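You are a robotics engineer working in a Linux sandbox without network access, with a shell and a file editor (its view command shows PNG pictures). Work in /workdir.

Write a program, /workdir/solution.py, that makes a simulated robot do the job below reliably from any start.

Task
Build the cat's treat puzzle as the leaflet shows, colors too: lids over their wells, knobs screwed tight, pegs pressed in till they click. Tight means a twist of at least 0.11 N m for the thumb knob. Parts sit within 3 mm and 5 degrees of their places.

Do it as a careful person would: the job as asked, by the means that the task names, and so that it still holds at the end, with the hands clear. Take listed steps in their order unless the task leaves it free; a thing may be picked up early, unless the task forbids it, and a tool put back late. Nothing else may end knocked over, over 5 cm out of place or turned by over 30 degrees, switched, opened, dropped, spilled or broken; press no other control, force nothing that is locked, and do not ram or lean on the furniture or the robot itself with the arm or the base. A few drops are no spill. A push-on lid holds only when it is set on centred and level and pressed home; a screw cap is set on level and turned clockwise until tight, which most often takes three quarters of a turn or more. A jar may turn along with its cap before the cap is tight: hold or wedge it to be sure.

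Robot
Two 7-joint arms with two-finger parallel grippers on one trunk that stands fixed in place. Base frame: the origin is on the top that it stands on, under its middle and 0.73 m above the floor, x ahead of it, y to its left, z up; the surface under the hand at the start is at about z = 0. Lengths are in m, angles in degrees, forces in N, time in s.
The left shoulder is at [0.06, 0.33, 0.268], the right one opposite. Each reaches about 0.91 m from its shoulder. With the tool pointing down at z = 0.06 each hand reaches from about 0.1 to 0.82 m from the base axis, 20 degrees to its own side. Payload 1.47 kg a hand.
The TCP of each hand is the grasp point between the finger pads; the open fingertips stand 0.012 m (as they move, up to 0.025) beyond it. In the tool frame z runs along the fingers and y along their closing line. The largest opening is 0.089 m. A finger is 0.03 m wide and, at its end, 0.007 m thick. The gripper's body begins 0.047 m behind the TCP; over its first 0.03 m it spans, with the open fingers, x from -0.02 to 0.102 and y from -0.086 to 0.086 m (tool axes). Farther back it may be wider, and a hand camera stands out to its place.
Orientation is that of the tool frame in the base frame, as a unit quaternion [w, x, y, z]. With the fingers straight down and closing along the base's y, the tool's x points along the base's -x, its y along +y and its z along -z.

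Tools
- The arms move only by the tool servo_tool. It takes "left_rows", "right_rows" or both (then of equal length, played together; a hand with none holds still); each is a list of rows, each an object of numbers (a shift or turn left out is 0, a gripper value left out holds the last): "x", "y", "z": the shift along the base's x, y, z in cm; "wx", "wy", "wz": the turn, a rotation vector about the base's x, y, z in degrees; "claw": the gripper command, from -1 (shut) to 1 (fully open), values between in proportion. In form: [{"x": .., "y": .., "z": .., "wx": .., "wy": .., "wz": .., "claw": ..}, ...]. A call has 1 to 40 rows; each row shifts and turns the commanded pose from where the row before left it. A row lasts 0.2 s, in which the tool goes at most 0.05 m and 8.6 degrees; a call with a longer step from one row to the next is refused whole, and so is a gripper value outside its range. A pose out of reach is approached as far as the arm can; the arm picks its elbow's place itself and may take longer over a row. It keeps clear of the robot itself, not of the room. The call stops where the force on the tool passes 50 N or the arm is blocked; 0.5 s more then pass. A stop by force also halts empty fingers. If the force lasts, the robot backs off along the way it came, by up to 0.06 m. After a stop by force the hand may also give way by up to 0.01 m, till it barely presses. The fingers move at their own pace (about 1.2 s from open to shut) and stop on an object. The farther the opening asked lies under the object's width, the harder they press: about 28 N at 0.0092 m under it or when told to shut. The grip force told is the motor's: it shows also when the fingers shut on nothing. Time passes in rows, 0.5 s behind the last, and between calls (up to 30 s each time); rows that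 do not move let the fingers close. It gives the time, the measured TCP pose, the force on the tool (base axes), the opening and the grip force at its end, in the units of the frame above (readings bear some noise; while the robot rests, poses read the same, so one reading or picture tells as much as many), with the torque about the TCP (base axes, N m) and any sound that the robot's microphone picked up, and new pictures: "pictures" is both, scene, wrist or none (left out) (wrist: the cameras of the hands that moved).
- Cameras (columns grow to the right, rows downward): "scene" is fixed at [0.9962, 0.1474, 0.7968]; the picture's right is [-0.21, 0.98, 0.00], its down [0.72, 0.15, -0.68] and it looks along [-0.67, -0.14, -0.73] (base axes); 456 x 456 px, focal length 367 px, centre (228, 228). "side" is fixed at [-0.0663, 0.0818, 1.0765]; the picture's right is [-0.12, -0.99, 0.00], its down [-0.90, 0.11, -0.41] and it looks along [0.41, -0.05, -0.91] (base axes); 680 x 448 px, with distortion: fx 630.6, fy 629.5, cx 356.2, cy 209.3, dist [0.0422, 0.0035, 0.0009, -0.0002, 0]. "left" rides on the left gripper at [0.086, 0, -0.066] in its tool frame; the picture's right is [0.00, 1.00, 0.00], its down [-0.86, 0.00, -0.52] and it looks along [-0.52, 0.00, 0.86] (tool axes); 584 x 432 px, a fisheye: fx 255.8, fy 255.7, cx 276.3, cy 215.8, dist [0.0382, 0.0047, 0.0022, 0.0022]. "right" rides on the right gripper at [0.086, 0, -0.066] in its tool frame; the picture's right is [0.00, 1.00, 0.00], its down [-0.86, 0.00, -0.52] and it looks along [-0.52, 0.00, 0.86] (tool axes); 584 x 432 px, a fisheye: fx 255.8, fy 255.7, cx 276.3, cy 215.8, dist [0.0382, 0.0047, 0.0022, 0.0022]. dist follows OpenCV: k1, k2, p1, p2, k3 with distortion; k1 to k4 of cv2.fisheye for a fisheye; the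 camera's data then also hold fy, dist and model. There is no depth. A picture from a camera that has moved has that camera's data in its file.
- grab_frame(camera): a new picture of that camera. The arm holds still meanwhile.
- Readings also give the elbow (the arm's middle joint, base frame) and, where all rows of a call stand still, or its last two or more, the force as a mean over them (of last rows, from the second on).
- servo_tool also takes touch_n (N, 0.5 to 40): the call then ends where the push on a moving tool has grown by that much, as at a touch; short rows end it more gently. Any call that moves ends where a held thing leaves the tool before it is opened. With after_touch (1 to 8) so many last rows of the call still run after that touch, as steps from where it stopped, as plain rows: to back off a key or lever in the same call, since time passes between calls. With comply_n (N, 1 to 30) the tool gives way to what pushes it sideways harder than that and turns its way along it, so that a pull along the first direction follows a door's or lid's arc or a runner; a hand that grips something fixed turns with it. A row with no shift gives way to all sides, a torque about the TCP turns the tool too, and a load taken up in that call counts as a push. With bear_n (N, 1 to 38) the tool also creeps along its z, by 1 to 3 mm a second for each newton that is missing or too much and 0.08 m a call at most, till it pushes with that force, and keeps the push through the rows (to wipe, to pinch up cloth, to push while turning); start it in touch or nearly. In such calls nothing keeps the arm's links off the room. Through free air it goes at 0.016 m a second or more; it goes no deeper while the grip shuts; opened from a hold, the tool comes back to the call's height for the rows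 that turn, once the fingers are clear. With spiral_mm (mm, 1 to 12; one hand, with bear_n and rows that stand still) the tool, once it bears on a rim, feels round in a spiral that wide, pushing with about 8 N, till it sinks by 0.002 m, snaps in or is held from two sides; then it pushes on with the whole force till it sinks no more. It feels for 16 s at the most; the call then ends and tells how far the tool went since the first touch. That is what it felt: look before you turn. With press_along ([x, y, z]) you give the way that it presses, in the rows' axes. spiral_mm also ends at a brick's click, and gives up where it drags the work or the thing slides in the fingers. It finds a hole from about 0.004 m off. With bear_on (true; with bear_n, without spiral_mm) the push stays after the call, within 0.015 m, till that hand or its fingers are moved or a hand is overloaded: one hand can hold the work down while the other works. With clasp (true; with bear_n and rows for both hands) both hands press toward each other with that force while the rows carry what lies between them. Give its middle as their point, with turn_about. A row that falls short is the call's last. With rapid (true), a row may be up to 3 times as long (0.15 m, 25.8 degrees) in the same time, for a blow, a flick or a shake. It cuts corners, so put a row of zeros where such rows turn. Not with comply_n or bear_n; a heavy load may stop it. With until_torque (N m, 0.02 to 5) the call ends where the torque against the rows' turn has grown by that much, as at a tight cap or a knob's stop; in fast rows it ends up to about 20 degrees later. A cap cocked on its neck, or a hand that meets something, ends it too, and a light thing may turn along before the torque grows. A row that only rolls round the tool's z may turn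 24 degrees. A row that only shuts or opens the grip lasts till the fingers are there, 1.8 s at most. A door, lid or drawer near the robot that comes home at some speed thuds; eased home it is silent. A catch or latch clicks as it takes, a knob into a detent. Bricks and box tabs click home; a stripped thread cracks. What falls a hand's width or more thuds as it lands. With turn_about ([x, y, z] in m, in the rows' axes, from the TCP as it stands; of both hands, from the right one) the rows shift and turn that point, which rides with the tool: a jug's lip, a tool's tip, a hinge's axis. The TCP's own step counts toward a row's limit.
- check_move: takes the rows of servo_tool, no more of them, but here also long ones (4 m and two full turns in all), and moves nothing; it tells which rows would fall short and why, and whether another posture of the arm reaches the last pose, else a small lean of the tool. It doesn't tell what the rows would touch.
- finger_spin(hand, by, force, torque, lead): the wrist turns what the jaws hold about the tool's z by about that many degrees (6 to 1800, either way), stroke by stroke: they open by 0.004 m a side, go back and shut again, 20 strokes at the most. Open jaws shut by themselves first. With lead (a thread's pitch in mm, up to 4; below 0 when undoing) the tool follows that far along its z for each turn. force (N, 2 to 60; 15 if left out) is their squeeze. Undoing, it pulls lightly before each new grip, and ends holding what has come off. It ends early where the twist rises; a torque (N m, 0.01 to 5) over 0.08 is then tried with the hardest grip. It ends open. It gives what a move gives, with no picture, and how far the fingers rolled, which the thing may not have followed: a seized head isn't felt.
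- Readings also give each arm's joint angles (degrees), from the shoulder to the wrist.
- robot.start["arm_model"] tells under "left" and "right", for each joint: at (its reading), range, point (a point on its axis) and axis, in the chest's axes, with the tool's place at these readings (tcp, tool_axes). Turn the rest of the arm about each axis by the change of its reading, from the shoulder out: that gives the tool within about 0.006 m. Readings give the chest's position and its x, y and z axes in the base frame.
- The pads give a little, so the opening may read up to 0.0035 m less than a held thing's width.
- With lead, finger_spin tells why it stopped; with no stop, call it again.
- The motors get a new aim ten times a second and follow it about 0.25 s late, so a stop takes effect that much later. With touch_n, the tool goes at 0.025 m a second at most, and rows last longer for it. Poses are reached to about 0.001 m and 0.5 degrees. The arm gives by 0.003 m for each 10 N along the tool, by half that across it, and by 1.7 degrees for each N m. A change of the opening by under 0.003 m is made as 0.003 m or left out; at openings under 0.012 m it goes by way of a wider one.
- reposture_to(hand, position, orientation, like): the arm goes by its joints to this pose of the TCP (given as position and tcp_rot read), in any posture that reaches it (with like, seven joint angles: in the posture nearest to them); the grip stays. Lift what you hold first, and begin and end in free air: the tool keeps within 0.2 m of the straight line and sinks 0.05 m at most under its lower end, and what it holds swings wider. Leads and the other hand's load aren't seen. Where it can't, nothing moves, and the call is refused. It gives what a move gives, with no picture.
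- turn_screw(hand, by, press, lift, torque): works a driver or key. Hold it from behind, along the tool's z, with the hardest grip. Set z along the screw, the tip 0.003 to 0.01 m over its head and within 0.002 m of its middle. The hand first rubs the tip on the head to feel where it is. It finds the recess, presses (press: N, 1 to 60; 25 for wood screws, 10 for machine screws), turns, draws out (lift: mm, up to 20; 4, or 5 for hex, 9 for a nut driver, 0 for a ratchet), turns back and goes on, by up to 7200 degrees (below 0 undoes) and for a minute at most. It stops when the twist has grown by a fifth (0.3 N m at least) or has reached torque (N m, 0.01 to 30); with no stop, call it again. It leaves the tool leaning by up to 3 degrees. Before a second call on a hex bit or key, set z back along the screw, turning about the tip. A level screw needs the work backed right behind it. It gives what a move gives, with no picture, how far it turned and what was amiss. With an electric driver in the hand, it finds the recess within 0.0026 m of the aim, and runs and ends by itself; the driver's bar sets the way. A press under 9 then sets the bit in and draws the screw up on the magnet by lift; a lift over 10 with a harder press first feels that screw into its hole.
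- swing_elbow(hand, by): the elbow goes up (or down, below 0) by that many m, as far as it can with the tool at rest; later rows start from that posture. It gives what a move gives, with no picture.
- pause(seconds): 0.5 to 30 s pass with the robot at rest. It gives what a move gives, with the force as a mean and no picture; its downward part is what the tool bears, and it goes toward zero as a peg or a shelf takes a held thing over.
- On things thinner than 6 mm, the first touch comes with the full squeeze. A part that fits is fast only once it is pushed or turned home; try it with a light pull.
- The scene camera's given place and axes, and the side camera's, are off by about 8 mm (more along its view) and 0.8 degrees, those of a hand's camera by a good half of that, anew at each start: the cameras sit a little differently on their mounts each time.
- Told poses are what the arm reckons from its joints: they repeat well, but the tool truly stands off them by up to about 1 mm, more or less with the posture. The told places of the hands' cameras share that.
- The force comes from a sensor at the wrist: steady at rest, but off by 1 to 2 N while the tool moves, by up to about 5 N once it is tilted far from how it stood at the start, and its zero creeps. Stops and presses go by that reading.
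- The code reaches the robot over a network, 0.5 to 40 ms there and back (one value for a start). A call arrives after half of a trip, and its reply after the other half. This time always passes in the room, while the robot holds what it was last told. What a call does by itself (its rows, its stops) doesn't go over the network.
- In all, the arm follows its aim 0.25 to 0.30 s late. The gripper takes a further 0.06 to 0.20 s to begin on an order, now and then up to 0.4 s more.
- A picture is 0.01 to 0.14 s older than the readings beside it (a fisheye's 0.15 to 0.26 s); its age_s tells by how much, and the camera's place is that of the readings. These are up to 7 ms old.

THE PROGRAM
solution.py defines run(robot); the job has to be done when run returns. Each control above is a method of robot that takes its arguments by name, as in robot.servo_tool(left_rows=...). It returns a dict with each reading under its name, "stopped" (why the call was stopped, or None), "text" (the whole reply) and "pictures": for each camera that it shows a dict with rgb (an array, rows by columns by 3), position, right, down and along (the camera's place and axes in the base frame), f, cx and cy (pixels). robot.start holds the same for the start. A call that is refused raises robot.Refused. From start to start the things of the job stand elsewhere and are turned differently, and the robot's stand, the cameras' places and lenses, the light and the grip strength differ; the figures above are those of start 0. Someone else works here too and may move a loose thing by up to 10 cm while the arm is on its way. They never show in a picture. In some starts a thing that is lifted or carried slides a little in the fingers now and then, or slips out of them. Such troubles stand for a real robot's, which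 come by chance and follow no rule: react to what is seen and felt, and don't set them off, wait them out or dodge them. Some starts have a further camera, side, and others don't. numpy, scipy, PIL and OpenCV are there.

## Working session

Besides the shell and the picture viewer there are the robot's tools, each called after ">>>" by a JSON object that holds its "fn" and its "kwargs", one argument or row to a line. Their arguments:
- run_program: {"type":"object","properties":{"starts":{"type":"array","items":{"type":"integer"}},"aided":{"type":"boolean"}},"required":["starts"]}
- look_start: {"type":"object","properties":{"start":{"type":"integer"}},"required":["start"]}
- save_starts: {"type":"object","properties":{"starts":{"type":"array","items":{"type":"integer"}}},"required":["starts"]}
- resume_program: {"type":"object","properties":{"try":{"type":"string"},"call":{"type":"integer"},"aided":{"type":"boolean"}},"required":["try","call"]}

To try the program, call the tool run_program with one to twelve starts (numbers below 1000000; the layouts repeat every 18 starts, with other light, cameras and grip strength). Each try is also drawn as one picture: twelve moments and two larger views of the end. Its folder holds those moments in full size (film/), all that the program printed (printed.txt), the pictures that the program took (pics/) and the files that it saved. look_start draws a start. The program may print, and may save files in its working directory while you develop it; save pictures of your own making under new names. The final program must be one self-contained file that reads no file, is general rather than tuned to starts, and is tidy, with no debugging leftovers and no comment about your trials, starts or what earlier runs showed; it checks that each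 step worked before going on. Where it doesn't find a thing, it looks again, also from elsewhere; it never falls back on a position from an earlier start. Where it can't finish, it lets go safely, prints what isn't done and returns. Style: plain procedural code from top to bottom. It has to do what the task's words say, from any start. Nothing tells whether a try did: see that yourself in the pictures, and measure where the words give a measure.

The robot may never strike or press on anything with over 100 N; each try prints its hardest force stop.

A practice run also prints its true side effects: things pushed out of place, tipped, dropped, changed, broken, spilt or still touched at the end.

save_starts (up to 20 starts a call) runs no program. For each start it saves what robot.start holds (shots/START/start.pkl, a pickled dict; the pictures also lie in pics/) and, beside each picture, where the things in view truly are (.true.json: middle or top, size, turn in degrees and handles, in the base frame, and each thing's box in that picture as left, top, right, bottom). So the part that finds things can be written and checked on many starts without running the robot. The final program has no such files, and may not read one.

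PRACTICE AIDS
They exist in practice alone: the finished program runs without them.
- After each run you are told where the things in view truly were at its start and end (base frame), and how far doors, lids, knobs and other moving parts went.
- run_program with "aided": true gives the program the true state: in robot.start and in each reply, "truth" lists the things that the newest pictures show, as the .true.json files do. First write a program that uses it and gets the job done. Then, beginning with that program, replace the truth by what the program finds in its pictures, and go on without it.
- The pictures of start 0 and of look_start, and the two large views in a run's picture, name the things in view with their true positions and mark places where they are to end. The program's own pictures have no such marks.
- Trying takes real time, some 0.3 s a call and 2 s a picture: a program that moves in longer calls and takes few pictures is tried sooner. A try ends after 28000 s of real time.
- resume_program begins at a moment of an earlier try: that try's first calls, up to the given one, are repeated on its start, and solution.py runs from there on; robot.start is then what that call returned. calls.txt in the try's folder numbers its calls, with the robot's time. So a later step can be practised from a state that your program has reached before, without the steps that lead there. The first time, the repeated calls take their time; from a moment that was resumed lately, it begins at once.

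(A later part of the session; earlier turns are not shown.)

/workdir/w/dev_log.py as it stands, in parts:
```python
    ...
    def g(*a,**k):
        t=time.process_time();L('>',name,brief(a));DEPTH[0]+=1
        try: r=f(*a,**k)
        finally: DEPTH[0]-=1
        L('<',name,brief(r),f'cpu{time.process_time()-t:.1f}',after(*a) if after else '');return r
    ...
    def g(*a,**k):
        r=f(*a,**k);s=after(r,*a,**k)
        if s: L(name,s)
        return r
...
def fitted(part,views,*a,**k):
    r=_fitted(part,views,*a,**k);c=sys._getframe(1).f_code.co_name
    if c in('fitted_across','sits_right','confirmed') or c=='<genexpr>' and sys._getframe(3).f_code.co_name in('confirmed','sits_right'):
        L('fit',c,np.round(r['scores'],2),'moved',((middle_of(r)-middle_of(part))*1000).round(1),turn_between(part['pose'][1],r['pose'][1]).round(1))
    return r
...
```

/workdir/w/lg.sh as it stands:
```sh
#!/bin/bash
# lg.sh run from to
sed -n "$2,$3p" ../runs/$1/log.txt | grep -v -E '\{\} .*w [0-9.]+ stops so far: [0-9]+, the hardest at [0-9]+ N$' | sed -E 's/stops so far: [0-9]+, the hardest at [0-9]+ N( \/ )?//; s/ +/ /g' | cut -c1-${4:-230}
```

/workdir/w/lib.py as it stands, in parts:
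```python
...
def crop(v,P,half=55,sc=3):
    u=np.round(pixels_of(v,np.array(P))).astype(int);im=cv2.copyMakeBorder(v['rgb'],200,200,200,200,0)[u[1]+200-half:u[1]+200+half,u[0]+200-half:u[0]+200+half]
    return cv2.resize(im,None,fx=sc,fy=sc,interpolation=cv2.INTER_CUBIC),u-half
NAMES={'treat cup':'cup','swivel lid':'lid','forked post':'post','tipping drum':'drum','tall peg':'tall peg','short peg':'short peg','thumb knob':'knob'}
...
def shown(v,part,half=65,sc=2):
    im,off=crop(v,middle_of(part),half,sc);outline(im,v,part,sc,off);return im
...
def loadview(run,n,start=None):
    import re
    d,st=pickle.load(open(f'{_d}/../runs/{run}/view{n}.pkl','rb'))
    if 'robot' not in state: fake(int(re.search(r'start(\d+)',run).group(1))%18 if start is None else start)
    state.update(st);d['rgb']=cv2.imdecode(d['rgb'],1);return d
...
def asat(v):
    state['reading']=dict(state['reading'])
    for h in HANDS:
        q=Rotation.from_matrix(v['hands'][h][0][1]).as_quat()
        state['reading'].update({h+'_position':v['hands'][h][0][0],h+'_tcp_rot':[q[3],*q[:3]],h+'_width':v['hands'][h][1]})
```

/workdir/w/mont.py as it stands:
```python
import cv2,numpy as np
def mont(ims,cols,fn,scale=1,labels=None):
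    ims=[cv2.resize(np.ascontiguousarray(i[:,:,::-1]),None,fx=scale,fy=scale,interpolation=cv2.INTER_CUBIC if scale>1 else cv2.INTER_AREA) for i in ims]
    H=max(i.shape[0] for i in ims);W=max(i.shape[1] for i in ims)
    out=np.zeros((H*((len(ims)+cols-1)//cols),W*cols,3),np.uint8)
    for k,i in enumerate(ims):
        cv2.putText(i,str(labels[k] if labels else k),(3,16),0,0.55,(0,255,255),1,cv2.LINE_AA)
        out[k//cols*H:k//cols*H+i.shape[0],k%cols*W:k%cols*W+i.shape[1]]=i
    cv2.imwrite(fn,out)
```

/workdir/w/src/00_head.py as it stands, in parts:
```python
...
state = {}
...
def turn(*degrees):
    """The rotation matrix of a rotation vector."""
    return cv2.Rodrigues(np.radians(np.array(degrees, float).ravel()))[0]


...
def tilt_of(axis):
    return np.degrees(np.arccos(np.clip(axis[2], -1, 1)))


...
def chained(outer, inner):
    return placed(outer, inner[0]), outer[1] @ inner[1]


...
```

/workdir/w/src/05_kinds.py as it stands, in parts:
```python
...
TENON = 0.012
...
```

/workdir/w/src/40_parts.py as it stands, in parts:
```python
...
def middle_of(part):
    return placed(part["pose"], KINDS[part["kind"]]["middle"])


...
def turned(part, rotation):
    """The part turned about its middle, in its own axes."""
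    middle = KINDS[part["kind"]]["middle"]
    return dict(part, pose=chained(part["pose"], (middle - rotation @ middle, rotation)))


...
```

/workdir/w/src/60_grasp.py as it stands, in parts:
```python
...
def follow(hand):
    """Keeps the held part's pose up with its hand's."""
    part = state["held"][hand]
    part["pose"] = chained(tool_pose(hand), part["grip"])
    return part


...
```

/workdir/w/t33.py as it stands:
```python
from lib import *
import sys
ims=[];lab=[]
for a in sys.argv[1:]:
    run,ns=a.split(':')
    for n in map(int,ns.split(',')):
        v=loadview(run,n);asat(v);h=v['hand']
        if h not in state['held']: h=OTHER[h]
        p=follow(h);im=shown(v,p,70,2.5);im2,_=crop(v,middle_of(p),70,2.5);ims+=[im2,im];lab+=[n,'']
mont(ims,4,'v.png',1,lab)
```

```bash
cd /workdir/w; ./lg.sh 013_start2 800 935 260
```

```text
 436 1047.4 fit fitted_across [0.3] moved [-0.6 -0.3 3.3] [-5.2 1.4 -0. ]
 436 1047.4 fit fitted_across [0.38] moved [-0.4 -0.1 1.8] [10.1 -2.7 0. ]
 436 1047.4 fit fitted_across [0.23] moved [-0.5 -0.1 1.6] [-3.1 0.8 -0. ]
 436 1047.4 measure_grip True grip [28.3223 0.243 22.1009] axis [-1. 0.0019 0.0015] x [ 0.0012 0.9352 -0.3541]
 439 1055.5 shoot left 81
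 439 1055.5 fit fitted_across [0.53] moved [ 0.8 -0.2 -0.1] [-0. -0. 0.]
 439 1055.5 > close_on (left,<green tall peg [ 0.381 -0.2316 0.0796] tilt35.3 yaw-177.9>,<build w0.018 c0.00 room0.0 op0.032>)
 441 1060.0 * servo_tool left {'touch_n': 4} [ 0.386 -0.2103 0.1109] F [ 0.1 -0.1 -0.3] w 0.0319 
 442 1061.6 < close_on True cpu0.0 grip [-0.0335 0. 71.9192] axis [ 0.0005 -0.0022 -1. ] x [-0.361 -0.9326 0.0019]
 445 1071.3 < hand_over True cpu0.5 
 445 1071.3 > set_in (left,<step tall peg green [ 0.072 -0.04 -0.012]>)
 445 1071.3 > line_up (left,<step tall peg green [ 0.072 -0.04 -0.012]>)
 448 1077.3 shoot left 82
 448 1077.3 fit fitted_across [0.54] moved [-0.2 2. -1.6] [ 0. 0.1 -0. ]
 448 1077.3 fit fitted_across [0.62] moved [-0.1 1. -0.8] [ 4.8 0.8 -0. ]
 448 1077.3 fit fitted_across [0.6] moved [ 0.6 -1.9 1.5] [-12.6 -2. 0. ]
 448 1077.3 fit fitted_across [0.34] moved [-0.3 2.1 -1.9] [ 9.2 1.5 -0. ]
 448 1077.3 fit fitted_across [0.24] moved [ 0. 0.5 -0.3] [0.8 0.2 0. ]
 448 1077.3 fit fitted_across [0.3] moved [ 0.4 -0. 0.1] [ 2.3 0.4 -0. ]
 448 1077.3 fit fitted_across [0.56] moved [-0. -0.8 0.6] [ 4.2 0.7 -0. ]
 448 1077.3 fit fitted_across [0.62] moved [ 0.8 -4.5 3.3] [-10. -1.6 0. ]
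 448 1077.3 fit fitted_across [0.51] moved [-0.9 3.3 -2.7] [19.1 3.1 -0.1]
 448 1077.3 fit fitted_across [0.26] moved [ 0.6 -2.8 1.9] [-2. -0.3 0. ]
 448 1077.3 fit fitted_across [0.22] moved [0.2 0. 0. ] [ 3.5 0.6 -0. ]
 448 1077.3 fit fitted_across [0.51] moved [ 0. -2.3 1.7] [ 2.8 0.5 -0. ]
 448 1077.3 fit fitted_across [0.35] moved [ 0.6 -2. 1.4] [-4.8 -0.8 0. ]
 448 1077.3 fit fitted_across [0.45] moved [-0.9 3.4 -2.8] [ 8.8 1.5 -0. ]
 448 1077.3 fit fitted_across [0.21] moved [ 0.5 -0.7 0.5] [1.4 0.2 0. ]
 448 1077.3 fit fitted_across [0.21] moved [ 0.1 0.7 -0.6] [-1.4 -0.2 0. ]
 448 1077.3 measure_grip True grip [-0.0133 -0.0179 76.0879] axis [-0.0001 -0.0009 -1. ] x [-0.361 -0.9326 0.0009]
 448 1077.3 rims [95] of [95]
 448 1077.3 measure_base True [0.365 0.0501 0.0342] [-0.04 0.25 0.09]
 451 1080.6 < line_up [[ 0.072 -0.04 -0.012] tilt180.0 yaw30.0] cpu0.5 
 451 1080.6 > lower_in (left,[[ 0.072 -0.04 -0.012] tilt180.0 yaw30.0],<step tall peg green [ 0.072 -0.04 -0.012]>)
 451 1080.6 height_over 14.8
 452 1082.3 * servo_tool left {'touch_n': 4} [0.4373 0.0107 0.1054] F [ 0.5 -0.2 0.1] w 0.0176 stopped in row 5 (left hand): TOUCH
 452 1082.3 height_over 7.4
 452 1082.3 > push (left,10)
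 453 1083.2 p [0.4372 0.0109 0.1055] [-0.3 -0.4 4.8]
 454 1084.1 p [0.4371 0.0108 0.1054] [-0.5 0.2 10.1]
 455 1085.4 p [0.4369 0.0108 0.1054] [ 0.2 -0.4 0.6]
 455 1085.4 < push None cpu0.0 
 455 1085.4 height_over 7.4
 455 1085.4 height_over 7.4
 455 1085.4 < lower_in True cpu0.0 
 457 1088.5 > press_home (left,<green tall peg [0.4371 0.0102 0.0554] tilt0.2 yaw-149.9>)
 462 1095.4 * servo_tool left {'touch_n': 4} [0.4374 0.0098 0.1136] F [ 0.1 -0.8 0. ] w 0.0 
 466 1100.1 shoot left 83
 466 1100.1 rims [86] of [88]
 466 1100.1 measure_base True [0.3656 0.0502 0.0341] [-0.04 0.25 0.06]
 471 1107.1 * servo_tool left {'touch_n': 4} [0.4376 0.01 0.1132] F [ 0.3 -0.4 -0.3] w 0.0 
 475 1111.7 shoot left 84
 475 1111.7 rims [91] of [91]
 475 1111.7 measure_base True [0.3654 0.0503 0.0339] [-0.04 0.25 0.1 ]
 480 1118.7 * servo_tool left {'touch_n': 4} [0.4382 0.0107 0.1136] F [ 0.2 -0.5 -0.1] w 0.0 
 484 1123.2 shoot left 85
 484 1123.2 rims [91] of [91]
 484 1123.2 measure_base True [0.3652 0.0499 0.034 ] [-0.04 0.24 0.17]
 484 1123.2 < press_home False cpu0.2 
 484 1123.2 > sits_right (left,<green tall peg [0.4374 0.0101 0.0552] tilt0.2 yaw-149.8>)
 486 1124.7 shoot left 86
 489 1128.9 shoot left 87
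 489 1128.9 rims [90, 84] of [91, 93]
 489 1128.9 measure_base True [0.365 0.0499 0.0345] [0.24 0.24 0.23]
 489 1128.9 fit sits_right [0.17 0.06] moved [ 2.1 -5.6 0. ] [ 0. -0. 0.6]
 489 1128.9 fit <genexpr> [0.19 0.06] moved [ 2.1 -5.5 0.5] [ 5.4 -0.5 -3.5]
 492 1133.1 shoot left 88
 492 1133.1 rims [90, 64, 131] of [91, 92, 142]
 492 1133.1 measure_base True [0.3652 0.0499 0.0344] [0.24 0.24 0.16]
 492 1133.1 fit sits_right [0.15 0.07 0.04] moved [ 1.8 -3.9 0. ] [ 0. -0. -5.2]
 492 1133.1 fit <genexpr> [0.19 0.06 0.07] moved [ 2. -3.7 0.2] [ 4.2 -0.6 -1.5]
 492 1133.1 < sits_right False cpu0.7 
 492 1133.1 < set_in False cpu1.4 
 492 1133.1 > search ()
 497 1140.0 shoot left 89
 497 1140.0 FORGET <green tall peg [0.4394 0.0063 0.0557] tilt4.5 yaw-151.4>
 497 1140.0 FOUND <green tall peg [ 0.4396 -0.0248 0.042 ] tilt90.3 yaw-0.0> 0.61
 497 1140.0 < search None cpu0.2 
 497 1140.0 best_grasp right <green tall peg [ 0.4943 -0.0025 0.0187] tilt90.3 yaw152.2> <move w0.018 c2.34 room6.1 op0.030> [[0.5108 0.0289 0.044 ] tilt20.3 yaw-117.8]
 497 1140.0 best_grasp right <green tall peg [ 0.4396 -0.0248 0.042 ] tilt90.3 yaw-0.0> None 
 497 1140.0 best_grasp left <green tall peg [ 0.4396 -0.0248 0.042 ] tilt90.3 yaw-0.0> <pass w0.018 c0.66 room6.5 op0.030> [[ 0.4397 -0.0034 0.0641] tilt0.3 yaw-90.0]
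 497 1140.0 > pick (left,<green tall peg [ 0.4396 -0.0248 0.042 ] tilt90.3 yaw-0.0>,<step tall peg green [ 0.072 -0.04 -0.012]>,<pass w0.018 c0.66 room6.5 op0.030>)
 500 1151.8 shoot left 90
 500 1151.8 fit <genexpr> [0.67] moved [ 0.7 -0.1 1.5] [ 1.6 0.7 -0.8]
 500 1151.8 fit confirmed [0.65] moved [-0.7 -0.3 0. ] [0. 0. 1.1]
 500 1151.8 confirmed True <green tall peg [ 0.4396 -0.0253 0.0423] tilt90.0 yaw0.2>
 500 1151.8 best_grasp left <green tall peg [ 0.4396 -0.0253 0.0423] tilt90.0 yaw0.2> <pass w0.018 c0.62 room6.3 op0.030> [[ 0.4395 -0.0038 0.0643] tilt0.0 yaw-89.8]
 503 1157.3 shoot left 91
 503 1157.3 fit <genexpr> [0.65 0.49] moved [0.5 0.2 1. ] [ 1.7 0.4 -0.7]
 503 1157.3 fit confirmed [0.64 0.46] moved [-0.2 -0.4 0.2] [ 0. -0. 0.3]
 503 1157.3 confirmed True <green tall peg [ 0.4399 -0.0254 0.0426] tilt90.0 yaw-0.2>
 503 1157.3 best_grasp left <green tall peg [ 0.4399 -0.0254 0.0426] tilt90.0 yaw-0.2> <pass w0.018 c0.56 room6.6 op0.030> [[ 0.44 -0.004 0.0646] tilt0.0 yaw-90.2]
 503 1157.3 > close_on (left,<green tall peg [ 0.4399 -0.0254 0.0426] tilt90.0 yaw-0.2>,<pass w0.018 c0.56 room6.6 op0.030>)
 506 1163.2 * servo_tool left {'touch_n': 4} [ 0.4399 -0.0043 0.0638] F [ 0.2 -0.4 0. ] w 0.0296 
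 507 1164.7 < close_on True cpu0.0 grip [12.3294 -0. 21.339 ] axis [-1. 0.0016 -0.0008] x [0.0016 0.9997 0.0259]
 508 1166.4 * servo_tool left {'touch_n': 4} [ 0.4398 -0.0037 0.0897] F [ 0.4 -0.7 -0.3] w 0.0181 
 508 1166.4 < pick <pass w0.018 c0.56 room6.6 op0.030> cpu1.1 
 508 1166.4 > hand_over (left)
 509 1171.4 travel ODD left [ 48.8 -45.3 -85.7 168.1 -1.3 23.6 84.1] [ 5.655 -11.654 -28.2014 163.1133 63.2682 45.3111 39.3578]
 511 1172.7 shoot left 92
 511 1172.7 fit fitted_across [0.37] moved [0. 0.1 1. ] [0. 0. 0.]
 511 1172.7 fit fitted_across [0.39] moved [-0. 0.1 1. ] [0.3 0.1 0. ]
 511 1172.7 fit fitted_across [0.35] moved [0.2 0.2 1.8] [-2.6 -1.2 0. ]
 511 1172.7 fit fitted_across [0.32] moved [ 1.9 0.6 -1.2] [ 2.7 1.3 -0. ]
 511 1172.7 fit fitted_across [0.22] moved [ 0.3 0.1 -0.7] [-0.9 -0.4 -0. ]
 511 1172.7 fit fitted_across [0.25] moved [2.3 1.2 1.1] [ 3.6 1.7 -0. ]
 511 1172.7 fit fitted_across [0.29] moved [ 0.3 0.1 -0.5] [-0.7 -0.3 0. ]
 511 1172.7 fit fitted_across [0.31] moved [0.1 0.1 4.1] [-0.3 -0.1 0. ]
 511 1172.7 fit fitted_across [0.36] moved [ 1.3 0.5 -0.4] [11.6 5.3 -0.1]
 511 1172.7 fit fitted_across [0.24] moved [0.2 0. 1.7] [ 0.1 0. -0. ]
 511 1172.7 fit fitted_across [0.28] moved [2.1 1. 0.6] [ 3.7 1.7 -0. ]
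 511 1172.7 fit fitted_across [0.31] moved [0.3 0.2 2.9] [-2.2 -1. 0. ]
 511 1172.7 fit fitted_across [0.2] moved [-0.7 -0.3 2.6] [ 0.1 0. -0. ]
 511 1172.7 fit fitted_across [0.28] moved [0.8 0.4 0.6] [ 6.3 3. -0. ]
 511 1172.7 fit fitted_across [0.18] moved [0.3 0.1 1.2] [ 4.6 2.1 -0. ]
 511 1172.7 fit fitted_across [0.26] moved [1.7 1.1 3.5] [ 6.3 2.9 -0. ]
 511 1172.7 measure_grip True grip [12.017 0.0145 20.9528] axis [-1. 0.0018 -0.0005] x [0.0018 0.9997 0.0259]
 514 1180.3 shoot right 93
 514 1180.3 fit fitted_across [0.44] moved [-0.2 0.4 1.2] [-0. 0. 0.]
 514 1180.3 > close_on (right,<green tall peg [0.3797 0.2895 0.0818] tilt44.9 yaw23.9>,<build w0.018 c0.00 room0.0 op0.032>)
 518 1186.6 * servo_tool right {'touch_n': 4} [0.3914 0.2653 0.1089] F [ 0.1 -0.3 0.9] w 0.0309 
 519 1188.1 < close_on True cpu0.0 grip [-0.0729 0. 71.8148] axis [ 0.0012 0.0002 -1. ] x [ 0.0264 -0.9997 -0.0002]
 522 1198.3 travel ODD left [ 78.6 -62.2 -54.8 122.2 -47.1 100.5 -56.2] [ 4.3454 -22.4998 -12.829 126.6566 -5.0519 75.356 -96.26 ]
 523 1200.6 * reposture_to left {'hand': 'left', 'position': [0.420132, 0.399976, 0.3], 'orientation': [np.float64(0.0), np.float64(-0.7071067811865475), np.float64(0.7071067811865475), np.float64(0.0)], 'like': [4.345445388837545, -22.499819592970457, -12.829
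 523 1200.6 < hand_over True cpu0.6 
 523 1200.6 > set_in (right,<step tall peg green [ 0.072 -0.04 -0.012]>)
 523 1200.6 > line_up (right,<step tall peg green [ 0.072 -0.04 -0.012]>)
 526 1206.4 shoot right 94
 526 1206.4 fit fitted_across [0.46] moved [-0.2 -0.6 -0.4] [ 0.1 -0. 0. ]
 526 1206.4 fit fitted_across [0.47] moved [-0.2 -0.5 -0.4] [ 0.3 0.1 -0. ]
 526 1206.4 fit fitted_across [0.29] moved [-0.2 -1.3 -0.9] [-2.6 -0.8 0. ]
 526 1206.4 fit fitted_across [0.29] moved [-0.1 -0.8 -0.6] [-2.7 -0.8 0. ]
 526 1206.4 fit fitted_across [0.25] moved [-0.2 -0.9 -0.6] [-5.7 -1.7 0. ]
 526 1206.4 fit fitted_across [0.31] moved [-0.1 -0.1 -0.1] [-2.5 -0.8 0. ]
 526 1206.4 fit fitted_across [0.5] moved [-0.9 2. 1.7] [-1.9 -0.6 0. ]
 526 1206.4 fit fitted_across [0.33] moved [-1. 1.8 1.5] [-2.6 -0.8 0. ]
```

```bash
cd /workdir/w; cat grips.py; cat > t40.py <<'E'
from lib import *
import sys
# true in-hand pose for all views where a part is held
for run in sys.argv[1:]:
    n=0
    while os.path.exists(f'../runs/{run}/view{n}.pkl'):
        v=loadview(run,n);asat(v)
        for h in list(state['held']):
            p=follow(h);T=v['truth'] or []
            if isinstance(T,dict): T=T.get('things',T)
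            c=[t for t in T if NAMES.get(t['name'])==p['kind']]
            if not c: print(run,n,h,p['kind'],'no truth');continue
            t=min(c,key=lambda t:np.linalg.norm(middle_of(p)-t['centre']))
            R=v['hands'][h][0][1]
            d=R.T@(np.array(t['centre'])-middle_of(p))*1000
            dt=t.get('tilt',0)-tilt_of(p['pose'][1][:,2])
            if np.linalg.norm(d)>2.2 or abs(dt)>3: print(run,n,h,'cam',v['hand'],p['kind'],'tool-frame err',d.round(1),'tilt true',t.get('tilt'),'believed',round(tilt_of(p['pose'][1][:,2]),1))
        n+=1
E
python3 t40.py 013_start1 013_start2 013_start4 013_start5 013_start6 013_start8 013_start10 013_start12
```

```text
import sys,re
for run in sys.argv[1:]:
    out=[];fits=[];kind='';g0=''
    for l in open(f'../runs/{run}/log.txt'):
        if 'shoot' in l: n=l.split()[-1];fits=[]
        if '> build' in l: kind=re.search(r'<step (.*?) \[',l).group(1)
        if 'fit fitted_across' in l: fits.append((float(re.search(r'\[(.*?)\]',l).group(1)),re.search(r'moved \[(.*?)\]',l).group(1).split()))
        if 'grip [' in l:
            g=[round(float(x),1) for x in re.search(r'grip \[(.*?)\]',l).group(1).split()];ax=[float(x) for x in re.search(r'axis \[(.*?)\]',l).group(1).split()]
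            if 'measure_grip' in l:
                d=[round(a-b,1) for a,b in zip(g,g0)];da=round(57.3*sum((a-b)**2 for a,b in zip(ax,a0))**.5)
                out.append(f"{n}:{kind.split()[0][:4]} {fits[0][0]}"+(f"/{max(f[0] for f in fits[1:])}" if fits[1:] else '')+(f" {d}" if max(map(abs,d))>0.9 else '')+(f" {da}deg" if da>1 else '')+(' FAIL' if 'False' in l else ''))
            g0=g;a0=ax
    print(run,' | '.join(out))
013_start2 27 right cam right lid tool-frame err [ 2.   1.  -0.3] tilt true 1 believed 0.4
013_start2 33 right cam right knob tool-frame err [-0.7  0.   0.9] tilt true 4 believed 0.2
013_start2 81 right cam left tall peg tool-frame err [-1.2 -1.3  1.3] tilt true 34 believed 35.3
013_start2 82 left cam left tall peg tool-frame err [ 2.7 -0.2 -0.8] tilt true 4 believed 0.0
013_start4 88 right cam right tall peg tool-frame err [ 9.3  0.1 -2. ] tilt true 146 believed 34.6
013_start4 89 right cam left tall peg tool-frame err [ 8.9 -0.3 -2.3] tilt true 146 believed 34.6
013_start4 90 right cam right tall peg tool-frame err [ 9.5 -0.  -1.8] tilt true 155 believed 24.8
013_start4 91 right cam left tall peg tool-frame err [ 9.2 -0.1 -2. ] tilt true 155 believed 24.8
013_start4 92 left cam left tall peg tool-frame err [ 0.2  0.2 -7.7] tilt true 180 believed 0.4
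013_start4 107 right cam right tall peg tool-frame err [-0.6  0.1  1.2] tilt true 179 believed 0.1
013_start4 144 left cam left drum tool-frame err [ 0.8 -0.3 -2.5] tilt true 0 believed 0.2
013_start6 100 left cam left post tool-frame err [ 2.3 -0.1 -4.3] tilt true 0 believed 0.3
013_start8 34 right cam right knob tool-frame err [-1.2 -0.8  1.5] tilt true 6 believed 0.1
013_start8 83 left cam left post tool-frame err [ 0.6  0.3 -2.2] tilt true 0 believed 0.2
013_start8 91 left cam left post tool-frame err [-0.3 -0.5 -2.4] tilt true 0 believed 0.3
013_start8 126 left cam left drum tool-frame err [ 0.5 -0.3 -0.7] tilt true 36 believed 45.1
013_start10 22 right cam right lid tool-frame err [ 0.4 -2.   1.9] tilt true 1 believed 0.1
013_start10 34 right cam right knob tool-frame err [-1.1  1.9  1.9] tilt true 0 believed 0.6
013_start10 48 right cam right cup tool-frame err [-1.9  0.3  1.5] tilt true 0 believed 0.3
013_start10 55 right cam right cup tool-frame err [-1.6  0.6  2.7] tilt true 1 believed 0.2
013_start10 74 left cam left short peg tool-frame err [  2.8  -0.8 -10.5] tilt true 27 believed 0.3
013_start10 84 right cam right short peg tool-frame err [ 2.1 -0.1 -1.4] tilt true 35 believed 35.2
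013_start10 85 right cam left short peg tool-frame err [ 2.5 -0.2 -0.9] tilt true 35 believed 35.3
013_start12 96 left cam left post tool-frame err [ 1.2 -0.1 -1.9] tilt true 1 believed 0.1
```

```bash
cd /workdir/w; ./lg.sh 013_start4 864 1040 200 | grep -v "fitted_across"
```

```text
 499 1149.5 > build (<step tall peg green [ 0.005 -0.12 -0.012]>)
 499 1149.5 best_grasp right <green tall peg [ 0.518 -0.2089 0.0177] tilt89.3 yaw108.5> <move w0.018 c2.66 room5.0 op0.030> [[ 0.5254 -0.2004 0.0391] tilt15.0 yaw18.5]
 500 1159.3 travel ODD left [ 78.4 -62.2 -54.7 122.1 -47. 100.4 -56.3] [ 4.3469 -22.4978 -12.8234 126.6726 -5.0443 75.3433 -96.2586]
 501 1161.6 * reposture_to left {'hand': 'left', 'position': [0.420132, 0.399876, 0.3], 'orientation': [np.float64(0.0), np.float64(-0.7071067811865475), np.float64(0.7071067811865475), np.float64(0.0
 501 1161.6 > pick (right,<green tall peg [ 0.518 -0.2089 0.0177] tilt89.3 yaw108.5>,<step tall peg green [ 0.005 -0.12 -0.012]>,<move w0.018 c2.66 room5.0 op0.030>)
 504 1165.7 shoot right 84
 504 1165.7 fit <genexpr> [0.64] moved [ 0.3 0.6 -1.3] [-0.1 -0.4 0.3]
 504 1165.7 fit confirmed [0.57] moved [-0.1 -0. -0. ] [-0. -0. -0.1]
 504 1165.7 confirmed True <green tall peg [ 0.5182 -0.2083 0.0164] tilt89.0 yaw108.8>
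 504 1165.7 best_grasp right <green tall peg [ 0.5182 -0.2083 0.0164] tilt89.0 yaw108.8> <move w0.018 c2.91 room3.5 op0.030> [[ 0.5214 -0.2142 0.0411] tilt25.6 yaw-166.6]
 507 1173.4 shoot right 85
 507 1173.4 fit <genexpr> [0.64 0.65] moved [0.2 0.1 0.2] [ 0.4 0.8 -0.2]
 507 1173.4 fit confirmed [0.66 0.64] moved [-0.1 -0. 0.1] [ 0. -0. -0.1]
 507 1173.4 confirmed True <green tall peg [ 0.5184 -0.2082 0.0163] tilt90.0 yaw108.5>
 507 1173.4 best_grasp right <green tall peg [ 0.5184 -0.2082 0.0163] tilt90.0 yaw108.5> <move w0.018 c2.88 room3.5 op0.030> [[ 0.5219 -0.214 0.0409] tilt24.8 yaw-166.9]
 507 1173.4 > close_on (right,<green tall peg [ 0.5184 -0.2082 0.0163] tilt90.0 yaw108.5>,<move w0.018 c2.88 room3.5 op0.030>)
 511 1180.7 * servo_tool right {'touch_n': 4} [ 0.5219 -0.2148 0.0414] F [-1.3 -0.8 0. ] w 0.0304 stopped in row 13 (right hand): TOUCH
 513 1183.1 < close_on True cpu0.0 grip [-41.8213 0. 13.3314] axis [ 0.9392 -0.0035 0.3434] x [-0.0948 -0.9638 0.2494]
 514 1184.8 < pick <move w0.018 c2.88 room3.5 op0.030> cpu3.1 
 514 1184.8 > put_down (right)
 516 1190.3 * servo_tool right {'touch_n': 4} [ 0.3863 -0.2112 0.0423] F [-0.6 -0.8 -0.9] w 0.0179 stopped in row 6 (right hand): TOUCH
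 518 1193.1 < put_down None cpu0.5 
 518 1193.1 best_grasp right <green tall peg [ 0.3795 -0.2091 0.0163] tilt89.9 yaw153.6> <pass w0.018 c0.33 room6.9 op0.030> [[ 0.3771 -0.2141 0.0363] tilt0.1 yaw-116.4]
 518 1193.1 > pick (right,<green tall peg [ 0.3795 -0.2091 0.0163] tilt89.9 yaw153.6>,<step tall peg green [ 0.005 -0.12 -0.012]>,<pass w0.018 c0.33 room6.9 op0.030>)
 521 1198.4 shoot right 86
 521 1198.4 fit <genexpr> [0.55] moved [ 0.3 -0.3 0.6] [ 0.6 -0.7 0.6]
 521 1198.4 fit confirmed [0.53] moved [0.5 0.1 0. ] [-0. 0. -0.8]
 521 1198.4 confirmed True <green tall peg [ 0.3803 -0.2093 0.0163] tilt90.0 yaw153.4>
 521 1198.4 best_grasp right <green tall peg [ 0.3803 -0.2093 0.0163] tilt90.0 yaw153.4> <pass w0.018 c0.41 room6.9 op0.030> [[ 0.3779 -0.2142 0.0363] tilt0.0 yaw-116.6]
 524 1203.6 shoot right 87
 524 1203.6 fit <genexpr> [0.55 0.53] moved [0.1 0.4 0.1] [ 0.2 -0.1 0. ]
 524 1203.6 fit confirmed [0.55 0.54] moved [-0. -0. 0.1] [ 0. -0. -0.1]
 524 1203.6 confirmed True <green tall peg [ 0.3804 -0.2089 0.0163] tilt90.0 yaw153.4>
 524 1203.6 best_grasp right <green tall peg [ 0.3804 -0.2089 0.0163] tilt90.0 yaw153.4> <pass w0.018 c0.33 room6.9 op0.030> [[ 0.378 -0.2138 0.0363] tilt0.0 yaw-116.6]
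 524 1203.6 > close_on (right,<green tall peg [ 0.3804 -0.2089 0.0163] tilt90.0 yaw153.4>,<pass w0.018 c0.33 room6.9 op0.030>)
 526 1208.3 * servo_tool right {'touch_n': 4} [ 0.3783 -0.2136 0.0365] F [-0.3 0.1 -0.3] w 0.0297 
 527 1209.8 < close_on True cpu0.0 grip [-27.7039 -0. 20.2557] axis [ 1. -0.0034 -0.0028] x [-0.0034 -0.9999 0.0158]
 528 1211.5 < pick <pass w0.018 c0.33 room6.9 op0.030> cpu0.6 
 528 1211.5 > hand_over (right)
 531 1216.5 shoot right 88
 531 1216.5 measure_grip True grip [-27.2692 0.3611 20.6712] axis [ 1. -0.002 -0.0027] x [-0.002 -0.9999 0.0158]
 534 1224.7 shoot left 89
 538 1234.2 shoot right 90
 538 1234.2 measure_grip True grip [-26.9907 0.5501 20.9355] axis [ 1. -0.001 -0.0027] x [-0.001 -0.9999 0.0158]
 541 1242.7 shoot left 91
 541 1242.7 > close_on (left,<green tall peg [ 0.3795 -0.2306 0.0809] tilt24.9 yaw178.7>,<build w0.018 c0.00 room0.0 op0.032>)
 545 1249.0 * servo_tool left {'touch_n': 4} [ 0.3811 -0.2139 0.1163] F [-0.3 -0.4 0. ] w 0.0324 
 546 1250.5 < close_on True cpu0.0 grip [-0.7686 0. 72.4313] axis [ 0.0032 0.0005 -1. ] x [ 0.0154 -0.9999 -0.0005]
 549 1257.1 < hand_over True cpu1.0 
 549 1257.1 > set_in (left,<step tall peg green [ 0.005 -0.12 -0.012]>)
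 549 1257.1 > line_up (left,<step tall peg green [ 0.005 -0.12 -0.012]>)
 552 1261.1 shoot left 92
 552 1261.1 measure_grip True grip [-0.7686 0. 72.4313] axis [ 0.0032 0.0005 -1. ] x [ 0.0154 -0.9999 -0.0005]
 552 1261.1 rims [50] of [50]
 552 1261.1 measure_base True [0.3653 0.0498 0.034 ] [ 0.01 0. -0.25]
 555 1264.6 < line_up [[ 0.005 -0.12 -0.012] tilt180.0 yaw-30.0] cpu0.6 
 555 1264.6 > lower_in (left,[[ 0.005 -0.12 -0.012] tilt180.0 yaw-30.0],<step tall peg green [ 0.005 -0.12 -0.012]>)
 555 1264.6 height_over 15.3
 556 1266.7 * servo_tool left {'touch_n': 4} [ 0.3704 -0.0701 0.0974] F [-0.1 -0.9 0.9] w 0.0177 stopped in row 7 (left hand): TOUCH
 556 1266.7 height_over 3.0
 556 1266.7 height_over 3.0
 556 1266.7 height_over 3.0
 556 1266.7 < lower_in True cpu0.0 
 558 1269.8 > press_home (left,<green tall peg [ 0.3698 -0.0702 0.0555] tilt0.0 yaw149.8>)
 562 1275.3 * servo_tool left {'touch_n': 4} [ 0.3703 -0.0707 0.1234] F [ 0. -0.9 0.3] w 0.0 stopped in row 4 (left hand): TOUCH
 562 1275.3 > push (left,41)
 563 1276.3 p [ 0.37 -0.0706 0.1233] [ 0.2 -0.9 4.3]
 564 1277.3 p [ 0.3709 -0.0703 0.1233] [-0.2 -0.6 9.2]
 565 1278.2 p [ 0.3706 -0.0702 0.1233] [ 0. 0.4 13.8]
 566 1279.2 p [ 0.3702 -0.0707 0.1232] [ 0.6 0.4 18.3]
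 567 1280.1 p [ 0.3702 -0.0705 0.1232] [ 0.8 -0.7 22.5]
 568 1281.1 p [ 0.3706 -0.0705 0.1231] [-1.1 1.4 28.3]
 569 1282.0 p [ 0.3702 -0.0704 0.123 ] [-0.1 1.1 31.8]
 570 1282.9 p [ 0.3703 -0.0704 0.123 ] [-0.2 0.7 34.5]
 571 1284.0 p [ 0.37 -0.0703 0.123 ] [-0.3 1. 39.1]
 572 1285.0 p [ 0.3702 -0.0703 0.123 ] [-0.5 1.5 43.6]
 573 1286.3 p [ 0.3697 -0.0697 0.1233] [-0.3 -0.8 0.2]
 573 1286.3 < push None cpu0.0 
 577 1290.9 shoot left 93
 577 1290.9 rims [47] of [47]
 577 1290.9 measure_base True [0.3654 0.0502 0.0341] [ 0.01 0. -0.23]
 580 1296.3 * servo_tool left {'touch_n': 4} [ 0.37 -0.0709 0.1234] F [-0.1 -0.6 0.3] w 0.0 stopped in row 4 (left hand): TOUCH
 580 1296.3 > push (left,41)
 581 1297.2 p [ 0.37 -0.0698 0.1232] [-0.1 0.1 5.4]
 582 1298.2 p [ 0.3706 -0.0709 0.1233] [-0.1 0.7 9.9]
 583 1299.1 p [ 0.3701 -0.0704 0.1232] [-0.2 1.4 14.7]
 584 1300.0 p [ 0.3698 -0.0698 0.1231] [ 0.7 1.1 19. ]
 585 1300.9 p [ 0.3702 -0.0703 0.1231] [-0.2 2.3 24. ]
 586 1301.9 p [ 0.37 -0.0702 0.1231] [-0.6 2.6 28.4]
 587 1302.8 p [ 0.3701 -0.0702 0.1231] [-1.1 2.8 32.7]
 588 1303.7 p [ 0.3697 -0.0699 0.123 ] [-0.7 2.3 36.6]
 589 1304.7 p [ 0.3698 -0.07 0.123 ] [-1.2 3.3 40. ]
 590 1305.6 p [ 0.3697 -0.0699 0.1229] [-1. 3.3 45.5]
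 591 1306.9 p [ 0.3696 -0.0696 0.1232] [-0.2 -0.4 2.4]
 591 1306.9 < push None cpu0.0 
 595 1311.6 shoot left 94
 595 1311.6 rims [48] of [48]
 595 1311.6 measure_base True [0.3651 0.05 0.0341] [ 0.01 0. -0.28]
 599 1317.7 * servo_tool left {'touch_n': 4} [ 0.3704 -0.0694 0.1232] F [-0.2 -1.1 0.4] w 0.0 stopped in row 4 (left hand): TOUCH
 599 1317.7 > push (left,41)
 600 1318.6 p [ 0.3697 -0.0695 0.1233] [ 0. -0.6 5. ]
 601 1319.6 p [ 0.3702 -0.0695 0.1232] [-0.6 -0.7 9.8]
 602 1320.5 p [ 0.3697 -0.069 0.1231] [-1.2 -0.7 14.5]
 603 1321.4 p [ 0.3703 -0.0696 0.1234] [-1.7 -0.1 19. ]
 604 1322.4 p [ 0.3699 -0.0692 0.1233] [-1.8 0.7 23.5]
 605 1323.3 p [ 0.3699 -0.0692 0.1233] [-2.4 0.8 27.8]
 606 1324.2 p [ 0.3696 -0.0691 0.1231] [-3.2 0.7 32.1]
 607 1325.2 p [ 0.3694 -0.0689 0.123 ] [-2.9 1. 36.4]
 608 1326.1 p [ 0.3697 -0.069 0.123 ] [-4. 0.6 39.8]
 609 1327.0 p [ 0.3697 -0.069 0.123 ] [-4.2 1.2 45.7]
 610 1328.3 p [ 0.3684 -0.0691 0.1232] [-0.1 -0.9 0.7]
 610 1328.3 < push None cpu0.0 
 614 1333.0 shoot left 95
 614 1333.0 rims [47] of [47]
 614 1333.0 measure_base True [0.3653 0.05 0.034 ] [ 0.01 0. -0.31]
 614 1333.0 < press_home False cpu0.3 
 614 1333.0 > sits_right (left,<green tall peg [ 0.3696 -0.0701 0.0554] tilt0.0 yaw149.7>)
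 616 1334.6 shoot left 96
 619 1338.7 shoot left 97
 619 1338.7 rims [48, 55] of [48, 55]
 619 1338.7 measure_base True [0.3654 0.0499 0.034 ] [ 0.01 0. -0.35]
 619 1338.7 fit sits_right [0.27 0.35] moved [-0.6 -2.7 0. ] [-0. -0. 0.4]
 619 1338.7 fit <genexpr> [0.27 0.37] moved [-0.3 -2.3 0.9] [ 0.5 -1.1 -2.1]
 619 1338.7 < sits_right True cpu0.4 
 619 1338.7 < set_in False cpu1.3 
 619 1338.7 best_grasp right <green tall peg [ 0.3697 -0.0701 0.0555] tilt0.0 yaw149.7> <move w0.018 c2.10 room7.0 op0.030> [[ 0.3768 -0.0826 0.0981] tilt35.0 yaw119.7]
 620 1347.2 > pick (right,<green tall peg [ 0.3697 -0.0701 0.0555] tilt0.0 yaw149.7>,<step tall peg green [ 0.005 -0.12 -0.012]>,<move w0.018 c2.10 room7.0 op0.030>)
```

```bash
cd /workdir/w; cat > t41.py <<'E'
from lib import *
ims=[];lab=[]
for n in (84,85,86,87,88,92):
    v=loadview('013_start4',n);asat(v)
    p=[q for q in state['parts'] if q['kind']=='tall peg' and 'seat' not in q][0]
    if state['held']: p=follow(list(state['held'])[0])
    a,_=crop(v,middle_of(p),60,2.8)
    f=fitted(p,[v],slack=(0.02,0.02,0.004,10,10,30));g=fitted(turned(p,turn(180,0,0)),[v],slack=(0.02,0.02,0.004,10,10,30))
    q=dict(p,pose=chained(p['pose'],(np.array([0,0,0.067+TENON]),turn(180,0,0))));g2=fitted(q,[v],slack=(0.02,0.02,0.004,10,10,30))
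    print(n,f['score'],g['score'],g2['score'])
    ims+=[a,shown(v,f,60,2.8)];lab+=[n,'']
mont(ims,4,'v.png',1,lab)
E
python3 t41.py; grep -n "FOUND" ../runs/013_start4/log.txt | head -20
```

```text
84 0.6420276546208353 0.39083592457722205 0.6049605849526032
85 0.6573235828059457 0.604999602238439 0.6921688249109105
86 0.5461035899955575 0.45706487105873456 0.758848122925871
87 0.544894744243325 0.6491741644716169 0.7549264218767429
88 0.3506906561040219 0.324734284075281 0.6401430603769724
92 0.23291921820537967 0.4140352728661667 0.4479349027452157
42:  61   94.9   FOUND <teal lid [ 0.5378 -0.3549  0.0128] tilt16.7 yaw48.3> 0.71
43:  61   94.9   FOUND <teal lid [ 0.3948 -0.2687  0.0149] tilt0.7 yaw125.6> 0.64
44:  61   94.9   FOUND <white knob [ 0.1929 -0.2328  0.0186] tilt1.0 yaw9.1> 0.64
45:  61   94.9   FOUND <white knob [ 0.24   -0.3221  0.0181] tilt7.5 yaw4.2> 0.61
46:  61   94.9   FOUND <red cup [0.2181 0.1253 0.0302] tilt3.4 yaw-0.2> 0.6
47:  61   94.9   FOUND <yellow cup [0.2025 0.3644 0.0294] tilt1.8 yaw8.0> 0.52
48:  61   94.9   FOUND <blue cup [0.2965 0.293  0.0293] tilt0.4 yaw5.8> 0.56
49:  61   94.9   FOUND <orange short peg [ 0.528  -0.244   0.0175] tilt89.9 yaw165.5> 0.6
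50:  61   94.9   FOUND <orange short peg [ 0.4339 -0.3419  0.0191] tilt89.2 yaw-30.7> 0.6
51:  61   94.9   FOUND <green tall peg [ 0.518  -0.2089  0.0177] tilt89.3 yaw108.5> 0.69
52:  61   94.9   FOUND <green tall peg [ 0.5223 -0.0476  0.0164] tilt93.8 yaw169.1> 0.6
53:  61   94.9   FOUND <brown post [0.4743 0.2797 0.0586] tilt0.4 yaw88.3> 0.58
54:  61   94.9   FOUND <brown post [0.4771 0.3485 0.0582] tilt3.5 yaw89.4> 0.47
55:  61   94.9   FOUND <white drum [0.3318 0.3768 0.0444] tilt0.2 yaw7.5> 0.71
140: 105  167.8     FOUND <teal lid [ 0.5361 -0.3567  0.0081] tilt1.2 yaw41.5> 0.79
1060: 644 1385.9     FOUND <green tall peg [ 0.3685 -0.0703  0.0673] tilt2.6 yaw-10.8> 0.32
1149: 707 1493.4     FOUND <green tall peg [ 0.3949 -0.0576  0.0421] tilt88.0 yaw-66.9> 0.57
1195: 738 1551.1     FOUND <green tall peg [ 0.3896 -0.269   0.0151] tilt91.7 yaw-150.3> 0.72
```

View /workdir/w/v.png

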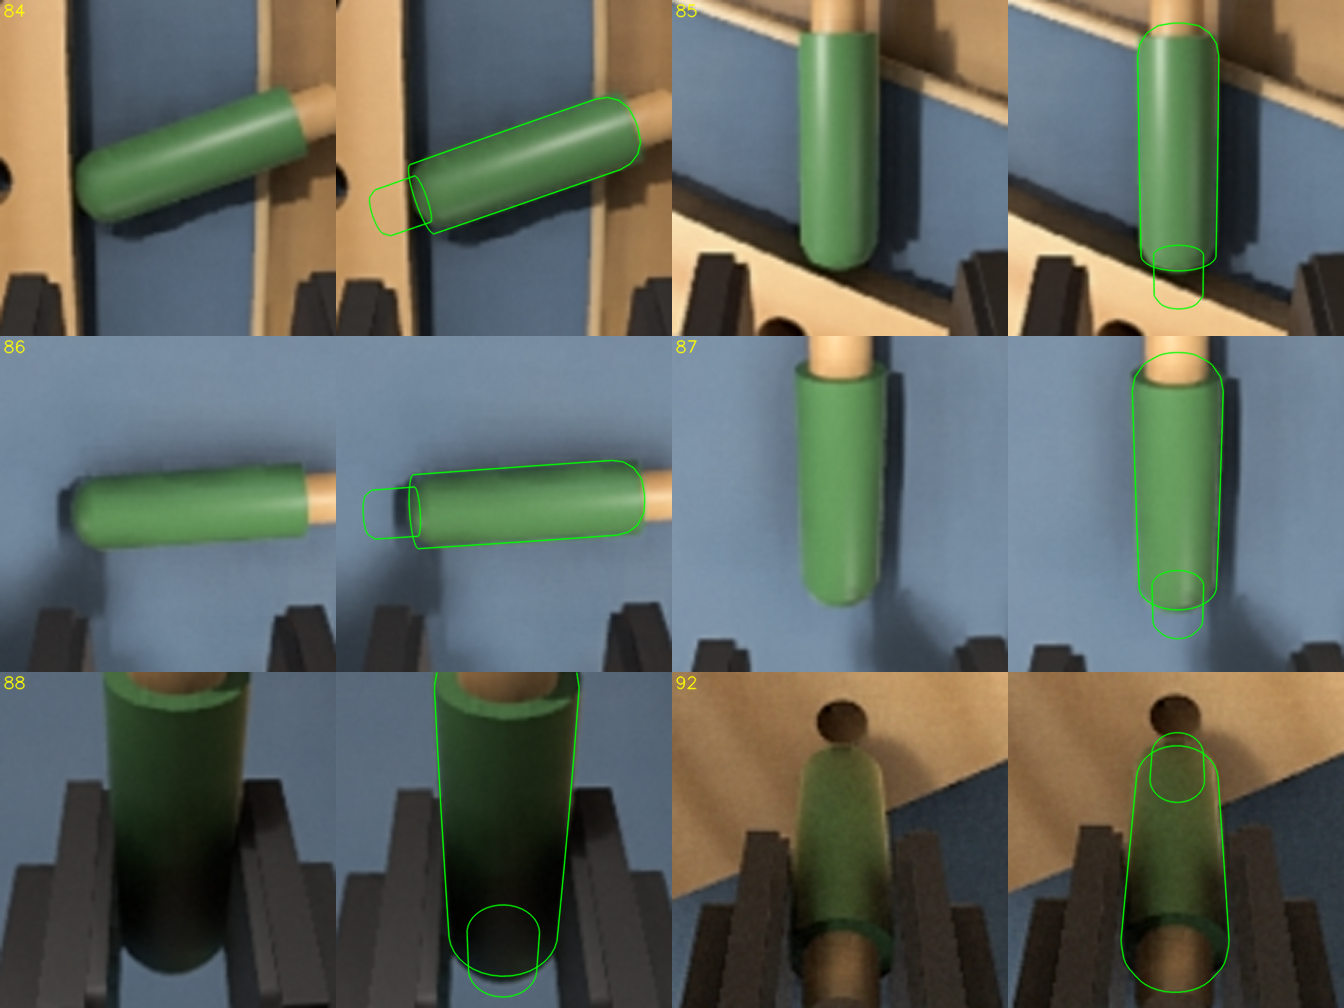

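```bash
cd /workdir/w; ./lg.sh 013_start10 720 790 200 | grep -v " p \["; python3 t33.py 013_start10:73,74 013_start2:82 013_start6:100 013_start12:96 013_start8:83,91 013_start4:144
```

```text
 411 998.7 * servo_tool left {'touch_n': 4} [ 0.3336 -0.2616 0.105 ] F [-1.1 -0.3 -0.6] w 0.0316 
 412 1000.2 < close_on True cpu0.0 grip [-0.7539 0. 55.6943] axis [-0.0032 -0.004 -1. ] x [-0.0731 -0.9973 0.0042]
 415 1006.1 < hand_over True cpu0.4 
 415 1006.1 > set_in (left,<step short peg orange [ 0.04 -0.08 -0.012]>)
 415 1006.1 > line_up (left,<step short peg orange [ 0.04 -0.08 -0.012]>)
 418 1010.4 shoot left 73
 418 1010.4 fit fitted_across [0.35] moved [ 0.3 -0.2 0.1] [-0. -0. 0.]
 418 1010.4 fit fitted_across [0.37] moved [ 0.3 -0. 0. ] [-1.6 0.1 0. ]
 418 1010.4 fit fitted_across [0.36] moved [ 0. -1.9 1.6] [-17.9 1.2 -0. ]
 418 1010.4 fit fitted_across [0.3] moved [ 0.4 2.9 -2.8] [ 6.9 -0.5 0. ]
 418 1010.4 fit fitted_across [0.18] moved [ 0.3 0.5 -0.5] [ 1.2 -0.1 0. ]
 418 1010.4 fit fitted_across [0.04] moved [-0.2 0.4 -0.4] [ 0.1 -0. 0. ]
 418 1010.4 fit fitted_across [0.35] moved [ 0.1 -2. 1.7] [-2.1 0.1 0. ]
 418 1010.4 fit fitted_across [0.22] moved [-0.1 -1.5 1.2] [-1.4 0.1 0. ]
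 418 1010.4 fit fitted_across [0.27] moved [ 0.2 1.4 -1.3] [ 2.9 -0.2 0. ]
 418 1010.4 fit fitted_across [0.17] moved [ 0.2 0.2 -0.2] [-0.3 0. 0. ]
 418 1010.4 fit fitted_across [0.09] moved [-0.6 1.9 -1.8] [ 1.6 -0.1 -0. ]
 418 1010.4 fit fitted_across [0.22] moved [ 0.2 1.6 -1.3] [ 0.4 -0. 0. ]
 418 1010.4 fit fitted_across [0.19] moved [ 0.2 1. -0.8] [-4.6 0.3 0. ]
 418 1010.4 fit fitted_across [0.39] moved [ 0.1 0.6 -0.5] [-6.3 0.4 0. ]
 418 1010.4 fit fitted_across [0.17] moved [ 0. -1.2 0.9] [-0.5 0. 0. ]
 418 1010.4 fit fitted_across [0.51] moved [ 0.8 4.9 -4.6] [ 5.9 -0.4 -0. ]
 418 1010.4 measure_grip True grip [-15.6427 0.4504 64.2165] axis [ 0.4833 -0.0038 -0.8754] x [-0.0658 -0.9973 -0.032 ]
 418 1010.4 rims [106] of [109]
 418 1010.4 measure_base True [ 0.3145 -0.0011 0.0344] [-0.07 0.07 -0.04]
 421 1015.3 shoot left 74
 421 1015.3 fit fitted_across [0.46] moved [ 0.1 0.2 -0. ] [-0. -0. 0.]
 421 1015.3 fit fitted_across [0.46] moved [ 0.1 0.1 -0. ] [ 0.5 -0.3 -0. ]
 421 1015.3 fit fitted_across [0.2] moved [-1.3 -1.5 0.3] [ 2.4 -1.7 -0. ]
 421 1015.3 fit fitted_across [0.23] moved [ 0.4 0.5 -0.1] [-2. 1.4 0. ]
 421 1015.3 fit fitted_across [0.11] moved [-1.6 -1.4 0.2] [ 4.2 -2.9 -0. ]
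 421 1015.3 fit fitted_across [0.27] moved [-1.4 -2.7 1. ] [-5.8 3.9 0. ]
 421 1015.3 fit fitted_across [0.42] moved [-1.4 -2.2 0.4] [ 0.3 -0.2 -0. ]
 421 1015.3 fit fitted_across [0.14] moved [-1. -1. 0.2] [ 2.9 -2. -0. ]
 421 1015.3 fit fitted_across [0.27] moved [ 0.4 0.7 -0.2] [-3.5 2.4 0. ]
 421 1015.3 fit fitted_across [0.08] moved [-0.1 0.7 -0. ] [-0.2 0.1 -0. ]
 421 1015.3 fit fitted_across [0.2] moved [ 0.5 0.3 -0.2] [ 1.3 -0.9 -0. ]
 421 1015.3 fit fitted_across [0.37] moved [-2.2 -3.2 0.6] [-4.3 3. 0. ]
 421 1015.3 fit fitted_across [0.1] moved [-0.7 -0.7 0.1] [ 2.2 -1.5 -0. ]
 421 1015.3 fit fitted_across [0.38] moved [-0.4 -0.5 0.1] [ 0.4 -0.3 -0. ]
 421 1015.3 fit fitted_across [0.09] moved [-1.4 -1.1 0.1] [ 3.2 -2.2 -0. ]
 421 1015.3 fit fitted_across [0.21] moved [-0.5 -1.5 0.4] [-0.9 0.7 -0. ]
 421 1015.3 measure_grip True grip [-15.5684 0.4304 64.2787] axis [ 0.4834 -0.0041 -0.8754] x [-0.0659 -0.9973 -0.0317]
 421 1015.3 rims [144] of [149]
 421 1015.3 measure_base True [ 0.3144 -0.001 0.0345] [-0.07 0.07 -0.03]
 424 1018.5 < line_up [[ 0.04 -0.08 -0.012] tilt180.0 yaw-30.0] cpu0.9 
 424 1018.5 > lower_in (left,[[ 0.04 -0.08 -0.012] tilt180.0 yaw-30.0],<step short peg orange [ 0.04 -0.08 -0.012]>)
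 424 1018.5 height_over 15.0
 425 1020.8 * servo_tool left {'touch_n': 4} [ 0.3446 -0.0955 0.0858] F [-1.1 0.1 0.4] w 0.0175 stopped in row 7 (left hand): TOUCH
 425 1020.8 height_over -0.6
 425 1020.8 height_over -0.6
 425 1020.8 height_over -0.6
 425 1020.8 < lower_in True cpu0.0 
 427 1024.3 > press_home (left,<orange short peg [ 0.3544 -0.081 0.0476] tilt0.1 yaw150.0>)
 432 1031.7 * servo_tool left {'touch_n': 4} [ 0.3544 -0.0815 0.0966] F [-0.5 -0.1 -0.5] w 0.0 
 436 1036.8 shoot left 75
 436 1036.8 rims [94] of [118]
 436 1036.8 measure_base True [ 0.3143 -0.0012 0.0341] [-0.07 0.07 0. ]
 441 1043.8 * servo_tool left {'touch_n': 4} [ 0.3538 -0.0804 0.0966] F [-0.7 -0.1 -0.5] w 0.0 
 445 1048.4 shoot left 76
 445 1048.4 rims [94] of [118]
 445 1048.4 measure_base True [ 0.3143 -0.001 0.0341] [-0.07 0.07 0.04]
 450 1055.8 * servo_tool left {'touch_n': 4} [ 0.3541 -0.0797 0.0962] F [-0.8 -0.2 -0.6] w 0.0 
 454 1060.7 shoot left 77
 454 1060.7 rims [95] of [119]
 454 1060.7 measure_base True [ 0.3145 -0.0009 0.0343] [-0.07 0.07 0.04]
 454 1060.7 < press_home False cpu0.2 
 454 1060.7 > sits_right (left,<orange short peg [ 0.3546 -0.0809 0.0473] tilt0.1 yaw150.0>)
 456 1062.2 shoot left 78
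 459 1066.2 shoot left 79
 459 1066.2 rims [96, 100] of [120, 119]
```

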